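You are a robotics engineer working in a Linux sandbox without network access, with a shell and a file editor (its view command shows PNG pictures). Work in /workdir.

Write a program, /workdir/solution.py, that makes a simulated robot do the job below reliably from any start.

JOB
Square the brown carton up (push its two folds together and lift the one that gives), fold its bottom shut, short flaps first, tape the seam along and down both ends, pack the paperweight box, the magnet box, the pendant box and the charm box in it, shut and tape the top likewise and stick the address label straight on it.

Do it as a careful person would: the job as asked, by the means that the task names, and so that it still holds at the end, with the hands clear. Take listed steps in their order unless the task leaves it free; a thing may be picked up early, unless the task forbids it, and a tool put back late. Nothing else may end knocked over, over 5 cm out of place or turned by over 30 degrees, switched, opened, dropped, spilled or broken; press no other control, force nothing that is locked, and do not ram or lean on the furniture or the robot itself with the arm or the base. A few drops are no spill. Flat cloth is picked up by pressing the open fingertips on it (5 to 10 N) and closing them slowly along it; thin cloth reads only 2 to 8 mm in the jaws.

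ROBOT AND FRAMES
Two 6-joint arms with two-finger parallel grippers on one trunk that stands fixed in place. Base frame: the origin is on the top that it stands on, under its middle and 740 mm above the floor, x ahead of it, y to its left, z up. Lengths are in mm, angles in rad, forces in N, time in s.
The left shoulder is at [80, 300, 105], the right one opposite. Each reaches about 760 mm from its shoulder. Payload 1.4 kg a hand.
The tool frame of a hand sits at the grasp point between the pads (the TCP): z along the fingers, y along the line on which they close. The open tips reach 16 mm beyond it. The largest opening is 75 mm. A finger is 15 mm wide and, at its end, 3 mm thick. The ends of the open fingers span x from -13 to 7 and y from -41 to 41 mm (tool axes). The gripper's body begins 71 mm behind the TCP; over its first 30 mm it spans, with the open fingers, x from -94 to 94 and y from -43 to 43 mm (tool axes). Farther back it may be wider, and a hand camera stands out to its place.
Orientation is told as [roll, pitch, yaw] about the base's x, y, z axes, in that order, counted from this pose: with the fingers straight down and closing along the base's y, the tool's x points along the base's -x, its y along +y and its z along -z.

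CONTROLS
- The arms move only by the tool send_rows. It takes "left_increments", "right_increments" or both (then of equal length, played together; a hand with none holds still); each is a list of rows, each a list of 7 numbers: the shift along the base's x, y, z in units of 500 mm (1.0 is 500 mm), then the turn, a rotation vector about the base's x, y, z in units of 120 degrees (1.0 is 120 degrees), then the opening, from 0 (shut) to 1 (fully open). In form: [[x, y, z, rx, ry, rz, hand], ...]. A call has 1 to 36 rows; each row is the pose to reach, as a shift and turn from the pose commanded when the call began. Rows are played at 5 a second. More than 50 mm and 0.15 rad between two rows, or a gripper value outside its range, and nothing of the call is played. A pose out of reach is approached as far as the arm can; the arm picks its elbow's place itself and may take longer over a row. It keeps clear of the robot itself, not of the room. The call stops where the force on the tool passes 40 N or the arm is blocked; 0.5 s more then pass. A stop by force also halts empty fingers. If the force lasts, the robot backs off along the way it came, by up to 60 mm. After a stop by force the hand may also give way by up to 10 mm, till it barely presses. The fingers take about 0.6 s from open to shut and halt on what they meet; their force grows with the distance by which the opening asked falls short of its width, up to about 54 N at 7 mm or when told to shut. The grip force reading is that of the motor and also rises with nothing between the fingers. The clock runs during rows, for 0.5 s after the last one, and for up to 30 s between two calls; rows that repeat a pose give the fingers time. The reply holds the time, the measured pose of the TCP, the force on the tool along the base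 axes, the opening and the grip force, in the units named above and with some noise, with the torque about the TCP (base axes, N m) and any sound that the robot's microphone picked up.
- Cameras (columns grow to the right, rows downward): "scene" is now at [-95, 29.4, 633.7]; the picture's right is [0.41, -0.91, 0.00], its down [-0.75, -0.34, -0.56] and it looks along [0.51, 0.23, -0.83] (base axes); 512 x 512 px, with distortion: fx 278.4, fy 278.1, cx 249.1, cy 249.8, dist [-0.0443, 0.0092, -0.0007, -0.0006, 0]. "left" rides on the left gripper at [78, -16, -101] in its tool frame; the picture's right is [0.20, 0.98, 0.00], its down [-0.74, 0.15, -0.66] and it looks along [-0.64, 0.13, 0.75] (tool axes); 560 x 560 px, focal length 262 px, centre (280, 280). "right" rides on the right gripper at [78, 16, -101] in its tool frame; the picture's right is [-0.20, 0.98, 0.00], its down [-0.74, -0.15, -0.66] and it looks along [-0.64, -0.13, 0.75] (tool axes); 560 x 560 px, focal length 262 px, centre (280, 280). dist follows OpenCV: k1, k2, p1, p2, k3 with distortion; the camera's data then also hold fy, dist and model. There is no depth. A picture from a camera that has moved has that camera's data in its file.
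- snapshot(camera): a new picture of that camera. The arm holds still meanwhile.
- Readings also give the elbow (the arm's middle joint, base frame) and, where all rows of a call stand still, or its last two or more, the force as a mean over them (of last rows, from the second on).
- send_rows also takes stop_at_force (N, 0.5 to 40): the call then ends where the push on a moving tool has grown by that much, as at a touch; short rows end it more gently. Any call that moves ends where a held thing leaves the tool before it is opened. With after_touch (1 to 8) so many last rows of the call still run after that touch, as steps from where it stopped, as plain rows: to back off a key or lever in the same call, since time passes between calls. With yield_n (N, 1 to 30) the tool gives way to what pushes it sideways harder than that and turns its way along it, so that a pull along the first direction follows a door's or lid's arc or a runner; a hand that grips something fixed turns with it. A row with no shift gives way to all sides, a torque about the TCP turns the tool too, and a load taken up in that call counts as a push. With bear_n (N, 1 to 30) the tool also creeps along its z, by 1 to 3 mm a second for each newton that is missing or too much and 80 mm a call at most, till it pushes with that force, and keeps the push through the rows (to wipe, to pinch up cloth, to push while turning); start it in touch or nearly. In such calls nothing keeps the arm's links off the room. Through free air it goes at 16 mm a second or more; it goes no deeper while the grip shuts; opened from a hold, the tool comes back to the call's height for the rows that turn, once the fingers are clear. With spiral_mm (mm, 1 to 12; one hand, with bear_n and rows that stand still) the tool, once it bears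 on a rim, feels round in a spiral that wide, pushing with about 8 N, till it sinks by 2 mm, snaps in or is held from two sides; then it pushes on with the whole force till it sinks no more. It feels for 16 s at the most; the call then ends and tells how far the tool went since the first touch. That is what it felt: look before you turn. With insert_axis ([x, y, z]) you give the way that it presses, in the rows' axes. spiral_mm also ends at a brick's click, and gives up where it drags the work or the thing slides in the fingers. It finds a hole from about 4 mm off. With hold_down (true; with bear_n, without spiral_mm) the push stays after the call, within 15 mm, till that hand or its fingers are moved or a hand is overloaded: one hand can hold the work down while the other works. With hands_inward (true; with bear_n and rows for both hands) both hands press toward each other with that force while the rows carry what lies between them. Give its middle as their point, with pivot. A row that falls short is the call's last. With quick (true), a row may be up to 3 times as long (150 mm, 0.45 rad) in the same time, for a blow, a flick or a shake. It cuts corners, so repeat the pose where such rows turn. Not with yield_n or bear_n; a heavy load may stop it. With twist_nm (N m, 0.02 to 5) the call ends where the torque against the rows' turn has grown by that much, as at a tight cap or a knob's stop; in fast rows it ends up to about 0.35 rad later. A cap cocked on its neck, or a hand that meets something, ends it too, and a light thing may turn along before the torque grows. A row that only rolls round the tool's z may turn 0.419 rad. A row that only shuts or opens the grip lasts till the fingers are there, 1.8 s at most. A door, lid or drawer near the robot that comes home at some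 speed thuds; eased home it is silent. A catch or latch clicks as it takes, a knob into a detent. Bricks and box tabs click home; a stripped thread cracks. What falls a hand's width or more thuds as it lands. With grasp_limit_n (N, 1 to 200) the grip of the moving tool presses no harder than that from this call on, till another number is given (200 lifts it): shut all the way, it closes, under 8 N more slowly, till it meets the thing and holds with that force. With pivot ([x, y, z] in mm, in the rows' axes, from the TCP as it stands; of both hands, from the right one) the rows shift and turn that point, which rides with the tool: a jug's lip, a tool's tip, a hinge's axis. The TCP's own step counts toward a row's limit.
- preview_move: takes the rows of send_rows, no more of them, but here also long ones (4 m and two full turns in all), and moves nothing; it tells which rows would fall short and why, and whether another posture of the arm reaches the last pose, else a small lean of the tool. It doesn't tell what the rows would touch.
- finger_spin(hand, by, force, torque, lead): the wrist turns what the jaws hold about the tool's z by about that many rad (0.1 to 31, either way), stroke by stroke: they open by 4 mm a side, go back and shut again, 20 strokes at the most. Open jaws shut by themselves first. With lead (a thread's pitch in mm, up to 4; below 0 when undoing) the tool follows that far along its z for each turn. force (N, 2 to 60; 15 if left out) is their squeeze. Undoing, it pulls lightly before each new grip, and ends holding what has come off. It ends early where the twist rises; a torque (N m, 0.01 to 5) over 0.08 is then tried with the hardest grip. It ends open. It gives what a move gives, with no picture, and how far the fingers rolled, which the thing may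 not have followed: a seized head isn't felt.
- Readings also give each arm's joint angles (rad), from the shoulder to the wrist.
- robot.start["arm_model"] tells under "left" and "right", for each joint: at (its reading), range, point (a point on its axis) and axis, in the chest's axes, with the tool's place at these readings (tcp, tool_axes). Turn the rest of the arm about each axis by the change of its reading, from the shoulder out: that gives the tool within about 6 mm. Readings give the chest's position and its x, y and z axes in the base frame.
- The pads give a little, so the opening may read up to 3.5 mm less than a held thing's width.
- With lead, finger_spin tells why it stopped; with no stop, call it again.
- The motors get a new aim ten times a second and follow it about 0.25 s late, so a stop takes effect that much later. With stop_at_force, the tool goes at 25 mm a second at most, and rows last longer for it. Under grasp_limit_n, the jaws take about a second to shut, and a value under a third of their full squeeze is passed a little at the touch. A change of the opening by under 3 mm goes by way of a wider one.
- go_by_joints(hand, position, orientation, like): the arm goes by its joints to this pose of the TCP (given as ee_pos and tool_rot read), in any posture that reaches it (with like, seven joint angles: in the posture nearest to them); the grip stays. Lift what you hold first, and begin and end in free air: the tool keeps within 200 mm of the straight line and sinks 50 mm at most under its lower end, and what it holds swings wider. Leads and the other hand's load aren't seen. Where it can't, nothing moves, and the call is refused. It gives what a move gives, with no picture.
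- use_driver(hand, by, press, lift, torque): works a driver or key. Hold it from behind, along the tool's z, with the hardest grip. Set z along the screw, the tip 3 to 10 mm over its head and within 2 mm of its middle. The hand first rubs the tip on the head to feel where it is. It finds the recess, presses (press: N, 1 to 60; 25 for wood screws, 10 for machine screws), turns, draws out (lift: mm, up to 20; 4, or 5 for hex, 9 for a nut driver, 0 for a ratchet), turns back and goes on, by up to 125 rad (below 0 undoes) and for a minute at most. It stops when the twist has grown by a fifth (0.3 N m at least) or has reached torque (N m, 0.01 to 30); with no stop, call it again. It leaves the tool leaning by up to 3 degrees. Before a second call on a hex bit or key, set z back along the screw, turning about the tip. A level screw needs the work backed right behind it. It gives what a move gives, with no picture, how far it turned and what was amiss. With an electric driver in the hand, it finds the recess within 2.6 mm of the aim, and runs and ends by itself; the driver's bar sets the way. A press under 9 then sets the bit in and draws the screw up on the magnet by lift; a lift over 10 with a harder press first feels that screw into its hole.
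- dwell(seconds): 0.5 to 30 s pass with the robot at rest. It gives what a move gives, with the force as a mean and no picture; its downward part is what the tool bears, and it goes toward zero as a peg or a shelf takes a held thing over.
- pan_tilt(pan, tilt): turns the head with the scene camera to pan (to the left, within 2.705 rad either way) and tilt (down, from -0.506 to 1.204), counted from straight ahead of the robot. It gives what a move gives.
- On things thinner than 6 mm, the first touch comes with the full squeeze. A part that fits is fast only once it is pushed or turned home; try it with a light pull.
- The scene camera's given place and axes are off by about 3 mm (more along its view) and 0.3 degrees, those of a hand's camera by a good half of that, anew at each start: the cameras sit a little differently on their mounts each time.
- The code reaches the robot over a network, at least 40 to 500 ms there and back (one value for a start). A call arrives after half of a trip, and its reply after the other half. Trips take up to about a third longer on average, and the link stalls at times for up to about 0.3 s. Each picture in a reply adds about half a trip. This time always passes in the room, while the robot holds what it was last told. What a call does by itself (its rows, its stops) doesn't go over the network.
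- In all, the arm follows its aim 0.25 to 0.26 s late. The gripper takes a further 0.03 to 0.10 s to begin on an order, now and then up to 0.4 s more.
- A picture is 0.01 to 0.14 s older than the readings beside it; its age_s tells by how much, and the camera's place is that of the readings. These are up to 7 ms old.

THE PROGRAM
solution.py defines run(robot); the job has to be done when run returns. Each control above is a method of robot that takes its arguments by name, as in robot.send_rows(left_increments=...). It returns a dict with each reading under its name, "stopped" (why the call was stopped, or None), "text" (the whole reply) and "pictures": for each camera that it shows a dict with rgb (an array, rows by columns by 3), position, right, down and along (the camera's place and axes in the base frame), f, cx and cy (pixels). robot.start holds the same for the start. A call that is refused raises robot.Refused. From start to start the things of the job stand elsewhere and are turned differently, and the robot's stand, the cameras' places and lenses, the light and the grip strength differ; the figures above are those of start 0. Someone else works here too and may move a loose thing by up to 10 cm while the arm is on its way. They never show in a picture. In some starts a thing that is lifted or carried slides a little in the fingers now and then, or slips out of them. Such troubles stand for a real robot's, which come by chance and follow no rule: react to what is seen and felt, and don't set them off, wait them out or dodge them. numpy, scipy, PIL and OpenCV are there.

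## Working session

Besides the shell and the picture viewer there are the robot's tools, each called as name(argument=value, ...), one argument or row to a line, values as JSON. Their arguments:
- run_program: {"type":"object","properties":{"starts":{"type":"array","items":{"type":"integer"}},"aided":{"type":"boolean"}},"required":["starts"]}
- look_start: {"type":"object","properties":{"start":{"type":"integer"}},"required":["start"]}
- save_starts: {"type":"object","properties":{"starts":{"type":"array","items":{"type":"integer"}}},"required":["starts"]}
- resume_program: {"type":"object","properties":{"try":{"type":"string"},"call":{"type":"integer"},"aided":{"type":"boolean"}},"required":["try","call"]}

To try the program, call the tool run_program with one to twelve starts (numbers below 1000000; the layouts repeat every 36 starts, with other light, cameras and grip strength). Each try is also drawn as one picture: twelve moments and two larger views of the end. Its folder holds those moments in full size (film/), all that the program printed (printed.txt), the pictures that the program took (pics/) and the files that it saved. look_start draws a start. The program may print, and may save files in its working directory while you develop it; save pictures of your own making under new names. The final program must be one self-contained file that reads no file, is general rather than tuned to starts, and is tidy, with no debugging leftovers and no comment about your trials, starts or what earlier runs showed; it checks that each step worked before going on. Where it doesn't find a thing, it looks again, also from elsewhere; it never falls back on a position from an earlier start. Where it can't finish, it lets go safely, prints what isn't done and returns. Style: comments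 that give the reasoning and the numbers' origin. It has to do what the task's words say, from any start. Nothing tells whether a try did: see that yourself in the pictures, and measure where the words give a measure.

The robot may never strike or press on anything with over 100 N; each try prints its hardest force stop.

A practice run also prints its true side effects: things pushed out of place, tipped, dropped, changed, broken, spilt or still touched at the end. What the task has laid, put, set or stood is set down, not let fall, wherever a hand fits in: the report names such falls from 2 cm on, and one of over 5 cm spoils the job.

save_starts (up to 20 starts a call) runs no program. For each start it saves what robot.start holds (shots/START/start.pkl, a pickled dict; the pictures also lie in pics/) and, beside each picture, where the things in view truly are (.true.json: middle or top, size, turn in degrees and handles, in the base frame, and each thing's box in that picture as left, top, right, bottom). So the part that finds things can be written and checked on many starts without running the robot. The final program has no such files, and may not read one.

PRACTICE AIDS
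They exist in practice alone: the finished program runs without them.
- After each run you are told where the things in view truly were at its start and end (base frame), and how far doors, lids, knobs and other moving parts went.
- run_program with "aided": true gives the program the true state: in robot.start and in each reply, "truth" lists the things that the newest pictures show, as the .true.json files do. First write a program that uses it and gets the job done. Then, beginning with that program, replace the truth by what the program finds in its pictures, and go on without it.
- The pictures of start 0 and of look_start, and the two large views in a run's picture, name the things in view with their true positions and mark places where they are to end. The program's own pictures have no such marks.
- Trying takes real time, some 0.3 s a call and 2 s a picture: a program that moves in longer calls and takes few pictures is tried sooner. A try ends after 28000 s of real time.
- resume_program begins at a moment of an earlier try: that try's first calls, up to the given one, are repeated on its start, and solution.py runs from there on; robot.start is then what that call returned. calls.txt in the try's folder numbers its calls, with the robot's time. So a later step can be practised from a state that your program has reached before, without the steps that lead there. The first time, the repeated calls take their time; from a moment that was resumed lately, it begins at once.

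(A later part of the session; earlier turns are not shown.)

```bash
cd /workdir && cat src/a_core.py
```

```text
import numpy as np
import cv2
from scipy import ndimage, optimize
from scipy.spatial.transform import Rotation

# ---------------------------------------------------------------- geometry (mm, rad, N)

HANDS = ('left', 'right')
X, Y, UP = np.eye(3)
DEG = np.pi / 180
POINTING_DOWN = np.diag([-1., 1., -1.])     # the tool's axes at roll = pitch = yaw = 0


class Trouble(Exception):
    """A step didn't work."""


def vec(*a):
    return np.array(a, float)


def norm(v):
    return float(np.linalg.norm(v))


def unit(v):
    return np.asarray(v, float) / norm(v)


def heading(a):
    return vec(np.cos(a), np.sin(a), 0)


def angle_of(v):
    return float(np.arctan2(v[1], v[0]))


def wrap(a, period=2 * np.pi):
    return (a + period / 2) % period - period / 2


def turn(v):
    """Rotation matrix of a rotation vector."""
    return cv2.Rodrigues(np.asarray(v, float))[0]


def turn_of(R):
    return Rotation.from_matrix(R).as_rotvec()


def frame(z, x):
    """Axes with this z, and with x as near to the given one as can be."""
    z = unit(z)
    x = unit(x - z * (z @ x))
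    return np.column_stack([x, np.cross(z, x), z])


def down(yaw, lean=0., toward=None):
    """Fingers down and closing across yaw, the tips leaning out toward a heading (yaw unless given)."""
    toward = yaw if toward is None else toward
    return turn(-lean * heading(toward + np.pi / 2)) @ turn(yaw * UP) @ POINTING_DOWN


# ---------------------------------------------------------------- the arms

# Link lengths and joint ranges are those of robot.start["arm_model"], with both arms in one sign convention.
NOMINAL_BASE = {'left': vec(60, 300, 105), 'right': vec(60, -300, 105)}
BASE = dict(NOMINAL_BASE)
UPPER_ARM, FOREARM, FOREARM_BEND, WRIST = 264., 252.2, 0.2402, 74.
TCP_FROM_WRIST = vec(44, 0, 166.2)
LOW = vec(-2.583, -1.536, 0.035, -1.536, -1.536, -2.059)
HIGH = vec(2.583, 2.059, 3.054, 1.536, 1.536, 2.059)
STIFFNESS = vec(80, 80, 80, 10, 10, 10) * 1000      # N mm per rad: joint lag against the torque read
TIP = vec(0, 0, 16)                                 # the fingertips in the tool frame


def chain(hand, q):
    """TCP, tool axes, and a point on and the axis of each joint."""
    A = turn(q[0] * UP)
    shoulder = BASE[hand] + 20 * A[:, 0]
    elbow = shoulder + A @ turn(q[1] * Y) @ UP * UPPER_ARM
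    pitch = elbow + A @ turn((q[1] + q[2] - FOREARM_BEND) * Y) @ UP * FOREARM
    H = A @ turn((q[1] + q[2] + q[3]) * Y)
    wrist = pitch + WRIST * H[:, 2]
    R = H @ turn(q[4] * X) @ turn(q[5] * UP)
    points = np.array([BASE[hand], shoulder, elbow, pitch, wrist, wrist])
    axes = np.array([UP, A[:, 1], A[:, 1], A[:, 1], H[:, 0], R[:, 2]])
    return wrist + R @ TCP_FROM_WRIST, R, points, axes


def joints_for(hand, p, R):
    """The joint angles for a pose, and how far they are from the ends of their ranges (below 0: out of reach)."""
    d = p - R @ TCP_FROM_WRIST - BASE[hand]
    yaw = angle_of(d)
    M = turn(-yaw * UP) @ R
    pitch = (np.arctan2(M[0, 2], M[2, 2]) + np.pi / 4) % (2 * np.pi) - np.pi / 4
    out, up = np.hypot(d[0], d[1]) - 20 - WRIST * np.sin(pitch), d[2] - WRIST * np.cos(pitch)
    span = np.hypot(out, up)
    bend = np.arccos(np.clip((span ** 2 - UPPER_ARM ** 2 - FOREARM ** 2) / (2 * UPPER_ARM * FOREARM), -1, 1))
    shoulder = np.arctan2(out, up) - np.arctan2(FOREARM * np.sin(bend), UPPER_ARM + FOREARM * np.cos(bend))
    elbow = bend + FOREARM_BEND
    q = vec(yaw, shoulder, elbow, pitch - shoulder - elbow, np.arcsin(np.clip(-M[1, 2], -1, 1)),
            np.arctan2(M[1, 0], M[1, 1]))
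    return q, min((q - LOW).min(), (HIGH - q).min(), (UPPER_ARM + FOREARM - span) / 100)


def reach(hand, aim):
    """joints_for an aim. High up or far out, the wrist can't bend enough for the fingers to point down: they then
    lean outward about the aim's point, till the wrist has 0.1 rad to spare."""
    R = aim.R
    for _ in range(30):
        q, margin = joints_for(hand, aim.p - R @ aim.at, R)
        over = q[3] - (HIGH[3] - .1)
        if over < .001:
            break
        R = turn(-min(.4 * over, .06) * heading(q[0] + np.pi / 2)) @ R
    return q, margin


def torques(hand, q, force, at):
    """Joint torques with which the arm pushes with force at a point of the tool."""
    p, R, points, axes = chain(hand, q)
    return np.cross(axes, p + R @ at - points) @ force


def bearing(hand, p):
    return angle_of(p - BASE[hand])


class Aim:
    """Where a point of the tool (the fingertips unless given) is to be, the tool's axes, the opening in mm (None:
    as it is) and the force with which that point is to push there."""

    def __init__(self, p, R, gap=None, push=(0, 0, 0), at=TIP):
        self.p, self.R, self.gap, self.push, self.at = np.array(p, float), R, gap, np.array(push, float), at

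    def but(self, shift=0., **changes):
        a = Aim(self.p + shift, self.R, self.gap, self.push, self.at)
        a.__dict__.update(changes)
        return a

    def back(self, by):
        """The same, drawn back along the fingers and not pushing."""
        return self.but(-by * self.R[:, 2], push=np.zeros(3))


# Balls (x, y, z, radius) that cover a finger and the rest of the hand, in the tool frame, and the camera's mast.
# The sizes are those of the robot's own parts as its cameras show them.
FINGER_BALLS = np.array([(-2, 2, 7, 9), (-8, 3, -12, 15), (-18, 4, -38, 24), (-55, 2, -47, 19), (-80, 2, -54, 13)], float)
HAND_BALLS = np.array([(x, y, -77, 24) for x in (-10, -44, -77) for y in (-25, 25)]
                      + [(-44, 0, -120, 34), (-44, 0, -166, 36), (25, 0, -118, 12), (52, 0, -113, 17)], float)
CAMERA_BALL = {'left': vec(86, -17, -111, 22), 'right': vec(86, 17, -111, 22)}
MAST_BALLS = np.array([(0, 0, 30, 52), (0, 0, 90, 48), (-130, 0, 640, 90)]
                      + [(-160 * t, 0, 130 + 490 * t, 24) for t in np.linspace(0, 1, 14)])
ARM_BALLS = 16      # the last balls of Arms.balls: from the wrist's motor back to the foot


def gaps_between(A, B):
    return np.linalg.norm(A[:, None, :3] - B[None, :, :3], axis=2) - A[:, None, 3] - B[None, :, 3]


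class Block:
    """An upright box to keep clear of: its middle on the table, heading, length, width and height."""

    def __init__(self, middle, yaw, *size):
        self.middle, self.R, self.half = vec(*middle[:2], size[2] / 2), turn(yaw * UP), vec(*size) / 2

    def gaps(self, balls):
        d = np.abs((balls[:, :3] - self.middle) @ self.R) - self.half
        return np.linalg.norm(np.maximum(d, 0), axis=1) + np.minimum(d.max(1), 0) - balls[:, 3]


class Arms:
    """Moves both arms. The joints are springs of known stiffness, so a force is had by commanding the joints
    beyond the pose by torque / stiffness, and a surface is felt by how far the tool stays behind. All angles kept
    here are true ones: the reading plus that joint's offset."""

    def __init__(self, robot):
        self.robot, self.reply = robot, robot.start
        self.offset = {h: np.zeros(6) for h in HANDS}
        self.shift = {h: np.zeros(3) for h in HANDS}
        self.sent = {h: self.joints(h) for h in HANDS}
        self.aim = {h: Aim(self.point(h), self.axes(h), 75.) for h in HANDS}
        self.load = dict.fromkeys(HANDS)            # weight of a held tool and where in the tool frame it acts
        self.held = dict.fromkeys(HANDS, np.zeros((0, 4)))      # balls that cover what the hand holds
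        self.blocks = {}

    def call(self, name, **arguments):
        self.reply = getattr(self.robot, name)(**arguments)
        return self.reply

    def joints(self, hand):
        R = Rotation.from_euler('xyz', self.reply[hand + '_tool_rot']).as_matrix() @ POINTING_DOWN
        return joints_for(hand, self.reply[hand + '_ee_pos'] + self.shift[hand], R)[0] + self.offset[hand]

    def axes(self, hand):
        return chain(hand, self.joints(hand))[1]

    def point(self, hand, at=TIP):
        p, R = chain(hand, self.joints(hand))[:2]
        return p + R @ at

    def gap(self, hand):
        return self.reply[hand + '_gripper_width']

    def force(self, hand):
        return np.array(self.reply[hand + '_ft_force'])

    def set_offset(self, hand, offset, shift):
        self.shift[hand], BASE[hand] = shift, NOMINAL_BASE[hand] + shift
        self.sent[hand] = self.sent[hand] + offset - self.offset[hand]
        self.offset[hand] = offset
        self.aim[hand] = Aim(*chain(hand, self.sent[hand])[:2], self.aim[hand].gap, at=0 * X)

    def command(self, hand, aim):
        q, margin = reach(hand, aim)
        if margin < -0.1:
            raise Trouble(f'the {hand} hand cannot reach {aim.p.round()} {q.round(2)}')
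        torque = torques(hand, q, aim.push, aim.at)
        if self.load[hand]:
            torque = torque + torques(hand, q, self.load[hand][0] * UP, self.load[hand][1])
        return np.clip(q + torque / STIFFNESS, LOW + .02 + self.offset[hand], HIGH - .02 + self.offset[hand])

    def between(self, hand, start, q0, end, t, by_joints):
        if by_joints:
            return q0 + t * (self.command(hand, end) - q0)
        p0 = start.p + start.R @ (end.at - start.at)
        R = turn(t * turn_of(end.R @ start.R.T)) @ start.R
        aim = Aim(p0 + t * (end.p - p0), R, None, start.push + t * (end.push - start.push), end.at)
        return self.command(hand, aim) + (1 - t) * (q0 - self.command(hand, start))     # a change of load fades in

    def move(self, left=None, right=None, speed=150., spin=.65, by_joints=False, rest=0):
        """Takes each hand through an aim or a list of aims; the two lists are kept in step. Speeds are per
        second; rest is a number of rows for which the last pose is kept."""
        ways = {h: w if isinstance(w, list) else [w] for h, w in zip(HANDS, (left, right)) if w is not None}
        rows, last = {h: [] for h in ways}, dict(self.sent)
        for i in range(max(map(len, ways.values()))):
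            ends = {h: w[min(i, len(w) - 1)] for h, w in ways.items()}
            ends = {h: a if a.gap is not None else a.but(gap=self.aim[h].gap) for h, a in ends.items()}
            count = 1
            while True:
                part = {h: [self.between(h, self.aim[h], last[h], ends[h], (k + 1) / count, by_joints)
                            for k in range(count)] for h in ways}
                over = max(self.excess(h, [last[h]] + part[h], speed, spin) for h in ways)
                if over <= 1:
                    break
                if count > 150:
                    raise Trouble('the way to a pose passes a twist of the wrist')
                count = max(count + 1, int(np.ceil(count * over)))
            for h in ways:
                gaps = np.linspace(self.aim[h].gap, ends[h].gap, count + 1)[1:]
                rows[h] += zip(part[h], gaps)
                self.aim[h], last[h] = ends[h], part[h][-1]
        self.play({h: r + r[-1:] * rest for h, r in rows.items()})

    def as_read(self, hand, q):
        p, R = chain(hand, q - self.offset[hand])[:2]
        return p - self.shift[hand], R

    def excess(self, hand, qs, speed, spin):
        """The longest of these rows, in parts of what is allowed (five rows a second, 50 mm and 0.15 rad at most)."""
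        poses = [self.as_read(hand, q) for q in qs]
        return max(max(norm(b[0] - a[0]) / min(speed / 5, 49), norm(turn_of(b[1] @ a[1].T)) / min(spin / 5, .148))
                   for a, b in zip(poses, poses[1:]))

    def play(self, rows):
        for first in range(0, len(next(iter(rows.values()))), 36):
            arguments = {}
            for h, r in rows.items():
                p0, R0 = self.as_read(h, self.sent[h])
                arguments[h + '_increments'] = [
                    [*((p - p0) / 500).tolist(), *(turn_of(R @ R0.T) / (120 * DEG)).tolist(), float(gap / 75)]
                    for (p, R), gap in ((self.as_read(h, q), gap) for q, gap in r[first:first + 36])]
                self.sent[h] = r[first:first + 36][-1][0]
            reply = self.call('send_rows', **arguments)
            if reply['stopped'] or 'out of reach' in reply['text']:
                why = reply['stopped'] or next(s for s in reply['text'].split('\n') if 'out of reach' in s)
                for h in rows:
                    self.relax(h)
                raise Trouble(f'a move ended early ({why})')

    def relax(self, hand):
        """After a call that ended early, makes the commanded pose a known one again: where the hand is."""
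        self.aim[hand] = Aim(self.point(hand), self.axes(hand), self.aim[hand].gap)
        self.sent[hand] = self.command(hand, self.aim[hand])
        p, R = self.as_read(hand, self.sent[hand])
        try:
            self.call('go_by_joints', hand=hand, position=p.tolist(),
                      orientation=Rotation.from_matrix(R @ POINTING_DOWN).as_euler('xyz').tolist())
        except self.robot.Refused:
            self.sent[hand] = self.joints(hand)

    def grip(self, hand, gap):
        self.move(**{hand: self.aim[hand].but(gap=gap)}, rest=3)

    def balls(self, hand, q, gap=None):
        """Balls that cover the arm and what it holds."""
        p, R, (foot, shoulder, elbow, pitch, wrist, _), axes = chain(hand, q)
        finger = FINGER_BALLS + vec(0, (self.aim[hand].gap if gap is None else gap) / 2, 0, 0)
        tool = np.vstack([self.held[hand], finger, finger * vec(1, -1, 1, 1), HAND_BALLS, CAMERA_BALL[hand]])
        forearm = turn(FOREARM_BEND * axes[1]) @ (pitch - elbow) * np.cos(FOREARM_BEND)     # it is set off the elbow
        arm = [(*(wrist - 58 * axes[4]), 44), (*((pitch + wrist) / 2 - 40 * axes[4]), 38), (*pitch, 40)]
        arm += [(*(pitch - t * forearm), 34) for t in (.17, .34, .5, .67, .84)] + [(*(pitch - forearm), 46), (*elbow, 46)]
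        arm += [(*(elbow + t * (shoulder - elbow)), 36) for t in (.2, .4, .6, .8, 1)] + [(*(foot - 55 * UP), 46)]
        return np.vstack([np.c_[p + tool[:, :3] @ R.T, tool[:, 3]], arm])

    def clearances(self, hand, q, fixed, gap=None):
        """Gaps to the table, to what stands behind the robot, to fixed balls, to the arm itself, to the space over
        the arm's foot (where a pose no longer fixes the posture) and to each block."""
        B = self.balls(hand, q, gap)
        out = (chain(hand, q)[2][4] - BASE[hand]) @ heading(q[0])
        return vec((B[:-3, 2] - B[:-3, 3]).min(), (B[:, 0] - B[:, 3]).min() + 170, gaps_between(B, fixed).min(),
                   gaps_between(B[:-ARM_BALLS], B[-7:]).min(), out - 130,
                   *(k.gaps(B[:-2]).min() for k in self.blocks.values()))

    def fixed_balls(self, hand):
        other = HANDS[hand == 'left']
        return np.vstack([MAST_BALLS, self.balls(other, self.sent[other])])

    def route(self, hand, aim):
        """Joint angles through which the arm gets to an aim, 25 mm clear of everything (less only of what it is
        nearer to at the start or the end): straight, or else by the shortest of random detours."""
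        start, end, fixed = self.sent[hand], self.command(hand, aim), self.fixed_balls(hand)
        gap = max(self.aim[hand].gap, aim.gap or 0)
        at_end = self.clearances(hand, end, fixed, gap)
        if at_end[2] < 3:
            raise Trouble(f'the {hand} hand has no room at {aim.p.round()}')
        need = np.minimum(25, np.minimum(self.clearances(hand, start, fixed, gap), at_end) - 2)
        lever = vec(500, 500, 400, 250, 200, 150)       # mm that a part of the hand moves per rad of each joint

        def length(way):
            return sum(norm((b - a) * lever) for a, b in zip(way, way[1:]))

        def free(a, b):
            steps = int(length([a, b]) / 20) + 2
            order = sorted(range(1, steps + 1), key=lambda k: -(k & -k))        # coarse ones first
            return all((self.clearances(hand, a + (b - a) * k / steps, fixed, gap) >= need).all() for k in order)

        if free(start, end):
            return []
        chance = np.random.default_rng(0)
        for spread, count in ((100, 1), (200, 1), (120, 2), (250, 2), (400, 2)):
            ways = [[start, *(np.clip(start + (end - start) * t + chance.normal(size=6) * spread / lever,
                                      LOW + .12, HIGH - .12) for t in ((chance.random(),), (0, 1))[count - 1]), end]
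                    for _ in range(250)]
            for way in sorted(ways, key=length):
                if all(free(a, b) for a, b in zip(way, way[1:])):
                    return way[1:-1]
        raise Trouble(f'there is no free way for the {hand} hand to {aim.p.round()}')

    def travel(self, **aims):
        """Takes the hands to these aims round whatever is in the way, one after the other."""
        order = list(aims)
        try:
            detour = self.route(order[0], aims[order[0]])
        except Trouble:
            order.reverse()
            detour = self.route(order[0], aims[order[0]])
        for h in order:
            detour = detour if h == order[0] else self.route(h, aims[h])
            self.move(**{h: [Aim(*chain(h, q)[:2], at=0 * X) for q in detour] + [aims[h]]},
                      by_joints=True, speed=230, spin=.73)
```

```bash
cd /workdir && cat dev/dv.py dev/ex1.py dev/ex2.py
```

```text
"""dev harness: loads src/*.py into this namespace; checkpoints, truth"""
import glob,pickle,sys,os,time,traceback
for _f in sorted(glob.glob('/workdir/src/[a-z]_*.py')): exec(compile(open(_f).read(),_f,'exec'),globals())
np.set_printoptions(precision=1,suppress=True,linewidth=220)
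class Spy:
    def __init__(s,robot,n=0,T=None):
        s._r=robot; s.start=robot.start; s.Refused=robot.Refused; s.n=n; s.T=T or {}; s.fresh={}; s.note(robot.start)
    def note(s,r):
        if r.get('pictures') or r is s.start:
            s.fresh={t['name'].replace('brown carton ',''):t for t in r.get('truth',[]) or []}; s.T.update(s.fresh)
    def __getattr__(s,name):
        def f(**kw):
            r=getattr(s._r,name)(**kw); s.n+=1; s.note(r)
            ex=[l for l in r['text'].split('\n') if l and not l.startswith(('time','left_','right_','chest','head pan','left joints','right joints','stops so')) and 'changed by as much' not in l and name!='snapshot']
            if ex: print('  >>',s.n,' | '.join(ex)[:300])
            return r
        return f
def begin(robot,cls,resume=None):
    sys.stdout=open('log.txt','w',buffering=1)
    if resume:
        d=glob.glob(f'/workdir/runs/{int(resume[0]):03d}_*')[0]
        st=pickle.load(open(f'{d}/ck_{resume[1]}.pkl','rb'))
        spy=Spy(robot,st.pop('_n'),st.pop('_T')); b=cls.__new__(cls); b.__dict__.update(dict(offset={h:np.zeros(6) for h in HANDS},held=dict.fromkeys(HANDS,np.zeros((0,4))),blocks={},shift={h:np.zeros(3) for h in HANDS})); b.__dict__.update(st); b.robot=spy; BASE.update({h:NOMINAL_BASE[h]+b.shift[h] for h in HANDS})
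    else: b=cls(Spy(robot))
    return b
def ck(b,name):
    d={k:v for k,v in b.__dict__.items() if k!='robot' and not callable(v)}; d['_n']=b.robot.n; d['_T']=b.robot.T
    pickle.dump(d,open(f'ck_{name}.pkl','wb')); print('CHECKPOINT',name,'call',b.robot.n,'t',b.reply['time'])
def show(b,*hs,tag=''):
    for h in hs or HANDS:
        a=b.aim[h]; p=b.point(h,a.at)
        print(f' [{b.robot.n}] {tag} {h[0]} at',p,'off',p-a.p,turn_of(b.axes(h)@a.R.T)/DEG,'F',b.force(h),'gap',b.gap(h))
def snap(b,cam='scene'): return b.robot.snapshot(camera=cam)['pictures'][cam]
def angles(b,tag='',cam='scene'):
    snap(b,cam); T=b.robot.fresh
    c=T.get('brown carton',{})
    print('   ANG',tag,' '.join(''.join(x[0] for x in k.split()[:2])+f"={t['now']:.0f}" for k,t in sorted(T.items()) if 'now' in t),'| front',c.get('centre'),c.get('yaw'),c.get('tilt'),'inside',T.get('inside',{}).get('top'),T.get('inside',{}).get('yaw'))
def tr(b,*names,cam='scene'):
    if cam: snap(b,cam)
    for k,t in b.robot.fresh.items():
        if any(n in k for n in names): print('   ',k,{a:v for a,v in t.items() if a not in('name','box','size','moves','shut_open')})
def guard(f):
    def g(robot):
        try: f(robot)
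        except Exception: traceback.print_exc(file=sys.stdout)
    return g
def fixcam(c,h,off,q=None):
    """hand picture's camera corrected by joint offsets (tool pose recovered from the camera's own data)"""
    s=1 if h=='left' else -1
    M=np.column_stack([unit(vec(s*.2,.98,0)),unit(vec(-.74,s*.15,-.66)),unit(vec(-.64,s*.13,.75))]); M=Rotation.from_matrix(M).as_matrix()
    A=np.column_stack([c['right'],c['down'],c['along']]); R=A@M.T; o=vec(78,-16*s,-101); p=np.array(c['position'])-R@o
    q=joints_for(h,p,R)[0]; p2,R2=chain(h,q+off)[:2]; A2=R2@M
    return dict(c,position=p2+R2@o,right=A2[:,0],down=A2[:,1],along=A2[:,2])
from dv import *
def flat(b):
    t=b.robot.fresh.get('brown carton') or b.robot.fresh['inside']; a=t['yaw']*DEG; u=heading(a); w=heading(a-np.pi/2)
    return vec(*t['top'][:2],0)-45.5*w if 'top' in t else vec(*t['centre'][:2],0),a,u,w
PARK={'left':Aim([230,470,200],down(.8,.6)),'right':Aim([230,-470,200],down(-.8,.6))}
def gun_aim(c,a): return Aim(vec(*c[:2],12)-40*heading(a)-18*heading(a+np.pi/2),down(a+np.pi),60)
def park_gun(b):
    g=b.robot.T['red tape gun']; A=gun_aim(g['centre'],g['yaw']*DEG); B=gun_aim([230,480],np.pi)
    b.move(left=A.but(90*UP),by_joints=True); b.move(left=A,speed=100); b.grip('left',0)
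    b.load['left']=(4.5,vec(45,0,0))
    b.move(left=[A.but(110*UP,gap=0),A.but(110*UP+130*X,gap=0),B.but(110*UP+110*X,gap=0),B.but(110*UP,gap=0)]); b.move(left=B.but(gap=0),speed=80)
    b.load['left']=None; b.grip('left',60); b.move(left=B.but(110*UP))
def drag(b,c1,a1):
    c,a,u,w=flat(b)
    def pose(c,a,z,f):
        u=heading(a); m=c+70*u
        return {h:Aim(m+s*100*u+z*UP,down(a-np.pi/2,.25,bearing(h,m)),70,-f*UP) for h,s in zip(HANDS,(1,-1))}
    b.move(**pose(c,a,80,0),by_joints=True); b.move(**pose(c,a,10,0),speed=100); b.move(**pose(c,a,10,5)); show(b)
    goal=pose(c1,a1,10,5); b.move(**goal,speed=80)
    for _ in range(2): b.move(**{h:b.aim[h].but((goal[h].p-b.point(h))*vec(1,1,0)) for h in HANDS},speed=80)
    show(b); b.move(**{h:goal[h].but(p=b.point(h),push=0*X) for h in HANDS}); b.move(**pose(c1,a1,70,0))
def pop(b,gap=7,lean=45):
    c,a,u,w=flat(b); A,B=c-100*u,c+240*u
    dirs={'left':a+np.pi+15*DEG,'right':a-25*DEG}; inw={'left':-u,'right':u}
    R={h:down(dirs[h]+(np.pi/2 if h=='left' else -np.pi/2),(lean if h=='left' else 42)*DEG,dirs[h]) for h in HANDS}
    aim={'left':Aim(B+14*u+4*UP,R['left'],gap),'right':Aim(A-14*u+2*UP,R['right'],0)}
    b.move(**{h:aim[h].but(50*UP) for h in HANDS},by_joints=True)
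    b.move(**{h:aim[h].but(push=-2*UP) for h in HANDS},speed=80); show(b)
    for h in HANDS: aim[h].p[2]=b.point(h)[2]
    for h in HANDS: aim[h].p=b.point(h)
    r=aim['right']; b.move(left=aim['left'].but(push=-2*UP),right=r.but(7*UP)); show(b,'right')
    b.move(right=r.but(10*u+4*UP),speed=40); show(b,'right')
    dz=r.p[2]+2-b.point('right')[2]
    b.move(right=r.but(50*u+(4+dz)*UP),speed=50); show(b)
    b.move(right=r.but(p=vec(*b.point('right')[:2],r.p[2]),push=2*u-3*UP)); show(b); angles(b)
    P={h:b.point(h) for h in HANDS}; d0=norm(P['left']-P['right']); print('d0',d0)
    def at(t,f,lift=0):
        t=t*DEG; pb=P['left']+140*((np.cos(t)-1)*u+np.sin(t)*UP)+lift*UP; d=unit(pb-P['right'])
        return dict(left=aim['left'].but(p=pb,push=-f*d),right=aim['right'].but(p=P['right'],push=f*d-1*UP))
    def theta(): return np.arccos(np.clip(((340-d0+norm(b.point('left')-b.point('right')))**2-200**2-140**2)/56000,-1,1))/DEG
    b.move(**at(0,10)); 
    for f in (12,16,20,24):
        b.move(**at(0,f,25),speed=100); print(f,'theta',theta()); show(b); angles(b)
        if theta()>25: break
    for t,f in ((30,14),(50,10),(70,8),(90,6)):
        b.move(**at(t,f,4),speed=100); print(t,'theta',theta()); show(b); angles(b)
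    b.P=P
def overbend(b,top=137):
    u=heading(92*DEG); L=b.aim['left']; hinge=vec(286,-163,2)+100*u; hinge[0]=b.point('left')[0]
    def at(t,gap,f,lean,inn=0):
        d=np.cos(t*DEG)*u+np.sin(t*DEG)*UP; dirn=angle_of(-u)+15*DEG
        R=down(dirn+np.pi/2,lean*DEG,dirn)
        return Aim(hinge+142*d+inn*R[:,2],R,gap,f)
    b.move(left=at(100,30,-5*UP-2*u,40,10),speed=60); show(b); angles(b)
    r=b.aim['right']; b.move(right=[r.but(-30*u+8*UP,push=0*X),r.but(-130*u+60*UP,push=0*X)],speed=150); show(b); angles(b)
    for t in (112,124,top):
        b.move(left=at(t,30,-4*UP-1.5*u,40-(t-100)*.4,7),speed=60); show(b,'left'); angles(b)
    b.move(left=[at(115,30,0*X,30,0),at(95,30,0*X,30,-20)],speed=60); show(b,'left'); angles(b)
    b.move(left=b.aim['left'].but(80*u+20*UP)); angles(b)
    b.call('dwell',seconds=10); angles(b)
from ex1 import *
from geo import *
def true_box(b,cam='scene',say=True):
    """centre, axes: ex right wall -> left wall, ey front -> back, ez toward top flaps"""
    snap(b,cam); T=b.robot.fresh; M=[];P=[]
    th=[T[k]['now'] if k!='back wall' else 180-T[k]['now'] for k in('left wall','right wall','back wall') if k in T][0]*DEG
    s=71.5*vec(-np.cos(th),np.sin(th),0)
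    PARTS={'brown carton':('centre',-s),'back wall':('centre',s),'left wall':('centre',101.5*X),'right wall':('centre',-101.5*X)}
    for e,z in(('top',UP),('bottom',-UP)):
        PARTS.update({f'front {e} flap':('pivot',-s+50*z),f'back {e} flap':('pivot',s+50*z),f'left {e} flap':('pivot',101.5*X+47*z),f'right {e} flap':('pivot',-101.5*X+47*z)})
    for k,(key,m) in PARTS.items():
        if k in T: M.append(m); P.append(T[k][key])
    M=np.array(M,float);P=np.array(P,float)
    R=Rotation.align_vectors(P-P.mean(0),M-M.mean(0))[0].as_matrix(); C=P.mean(0)-R@M.mean(0)
    if say: print('   BOX',C.round(),'ex',np.round(R[:,0]*100),'ez',np.round(R[:,2]*100),'th',round(th/DEG),' '.join(''.join(x[0] for x in k.split()[:2])+f"={t['now']:.0f}" for k,t in sorted(T.items()) if 'flap' in k and abs(t['now'])>2))
    return C,R
SQ={'left':down(-10*DEG,50*DEG,-70*DEG),'right':down(0,60*DEG,60*DEG)}
def tips(T,n,half,f,R=SQ): return {h:Aim(T+s*half*n,R[h],0,-s*f*n) for h,s in zip(HANDS,(1,-1))}
def take(b,T,n,half,f=5):
    b.move(**{h:a.but(90*UP) for h,a in tips(T,n,half+30,0).items()},by_joints=True,speed=220)
    b.move(**tips(T,n,half+15,0)); b.move(**tips(T,n,half,2),speed=60)
    half=(b.point('left')-b.point('right'))@n/2
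    b.move(**tips(T,n,half,f)); show(b); print('half',half); return half
def path(b,pts,half,f,speed=100):
    W=[tips(T,n,half,f) for T,n in pts]; b.move(**{h:[w[h] for w in W] for h in HANDS},speed=speed)
def let_go(b,T,n,half):
    b.move(**tips(T,n,half+30,0),speed=80)
def rep(b):
    C,R=true_box(b); print('    tips in box',*[((b.point(h)-C)@R).round() for h in HANDS],'F',*[b.force(h) for h in HANDS])
def rollA(b,f=6,bias=18):
    C,R=true_box(b); n=unit(R[:,0]*np.sign(R[1,0])*207+bias*UP); T=C-36*R[:,2]-28*UP
    half=take(b,T,n,104,f); rep(b)
    def N(rho): return unit(207*Y+bias*(turn(-rho*DEG*Y)@UP))
    path(b,[(vec(350,-120,T[2]+3),N(0))],half,f); rep(b)
    for x,z,rho in((350,100,22),(340,140,48),(325,160,80),(315,166,90)):
        path(b,[(vec(x,-120,z),N(rho))],half,f); rep(b)
    path(b,[(vec(315,-120,152),N(90))],half,f,60); rep(b)
    let_go(b,vec(315,-120,156),N(90),half); true_box(b)
def slide(b,to,z=135,f=4):
    C,R=true_box(b); n=R[:,0]*np.sign(R[1,0]); T=vec(C[0],C[1],z)+35*heading(angle_of(n)-np.pi/2); to=(to[0]+35,to[1])
    b.move(**tips(T,n,125,0)); b.move(**tips(T,n,104,2),speed=60); half=(b.point('left')-b.point('right'))@n/2
    b.move(**tips(T,n,half,f)); path(b,[(vec(*to,z),Y)],half,f); rep(b); let_go(b,vec(*to,z),Y,half)
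def shorts(b,top=115,hold=10,zh=47):
    C,R=true_box(b); n=R[:,0]*np.sign(R[1,0]); a=angle_of(n)-np.pi/2
    def at(phi,f=0,off=0,rho=48):
        W={}; p=phi*DEG
        for h,s in zip(HANDS,(1,-1)):
            out=s*np.cos(p)*n+np.sin(p)*UP; P=C+s*101.5*n+zh*UP+rho*(-s*np.sin(p)*n+np.cos(p)*UP)+(3+off)*out-(np.interp(phi,(0,90),(10,28)))*heading(a)
            inw=np.interp(phi,(0,90,135),(50,18,-3))*DEG; fw=np.interp(phi,(0,60,90,135),(35,20,8,0) if h=='right' else (0,0,0,0))*DEG
            z=unit(-UP-s*n*np.tan(inw)+heading(a)*np.tan(fw)); W[h]=leaned(h,Aim(P,frame(z,-heading(a)),0,-f*out))
        return W
    def go(*ws,**k): b.move(**{h:[w[h] for w in ws] for h in HANDS},**k)
    go(at(0,0,22),by_joints=True); go(at(0,0),at(20,2),at(45,2.5),speed=70); rep(b)
    go(at(70,2.5),at(90,2.5),speed=70); rep(b); show(b)
    go(at(top,2.5),speed=70); rep(b); show(b)
    b.call('dwell',seconds=hold); rep(b)
    go(at(100),at(85),at(60),speed=60); rep(b); go(at(30,0,30)); rep(b)
def leaned(h,a,want=.12):
    """lean the tool outward till the wrist pitch is in range"""
    for d in range(0,70,2):
        R=turn(-d*DEG*heading(bearing(h,a.p)+np.pi/2))@a.R; q,m=joints_for(h,a.p-R@a.at,R)
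        if HIGH[3]-q[3]>want and q[2]>.35: break
    return a.but(R=R)
def yaw_by_flap(b,to):
    C,R=true_box(b); n=R[:,0]*np.sign(R[1,0]); a=angle_of(n)-np.pi/2; C=C*vec(1,1,0)
    def at(C,a,g): return Aim(C+71.5*heading(a)+212*UP,down(a-np.pi/2,50*DEG),g)
    b.move(right=b.aim['right'].but(-70*Y+20*UP),left=b.aim['left'].but(60*UP+30*Y))
    b.move(left=at(C,a,60).back(70),by_joints=True); b.move(left=at(C,a,60),speed=100); b.grip('left',0); show(b,'left')
    b.move(left=[at(C+t*(vec(*to,0)-C),a+t*(np.pi/2-a),0) for t in(.25,.5,.75,1)]); rep(b); show(b,'left')
    b.grip('left',50); b.move(left=b.aim['left'].back(70)); rep(b)
def longs(b,top=95,f=3.5):
    C,R=true_box(b); n=R[:,1]*np.sign(R[1,1]); a=angle_of(n)-np.pi/2
    def at(phi,f=0,off=0,rho=48):
        W={}; p=phi*DEG
        for h,s in zip(HANDS,(1,-1)):
            out=s*np.cos(p)*n+np.sin(p)*UP; P=C+s*71.5*n+50*UP+rho*(-s*np.sin(p)*n+np.cos(p)*UP)+(3+off)*out
            inw=np.interp(phi,(0,90),(55,40))*DEG; fw=np.interp(phi,(0,90),(35,20) if h=='right' else (0,0))*DEG
            z=unit(-UP-s*n*np.tan(inw)+heading(a)*np.tan(fw)); W[h]=leaned(h,Aim(P,frame(z,-heading(a)),0,-f*out))
        return W
    def go(*ws,**k): b.move(**{h:[w[h] for w in ws] for h in HANDS},**k)
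    go(at(0,0,25),by_joints=True); go(at(0,0),at(15,f),speed=70); rep(b); go(at(40,f),speed=70); rep(b)
    go(at(70,f),at(top,f),speed=70); rep(b); show(b)
    go(at(85),at(60),speed=60); rep(b); go(at(30,0,30)); rep(b)
```

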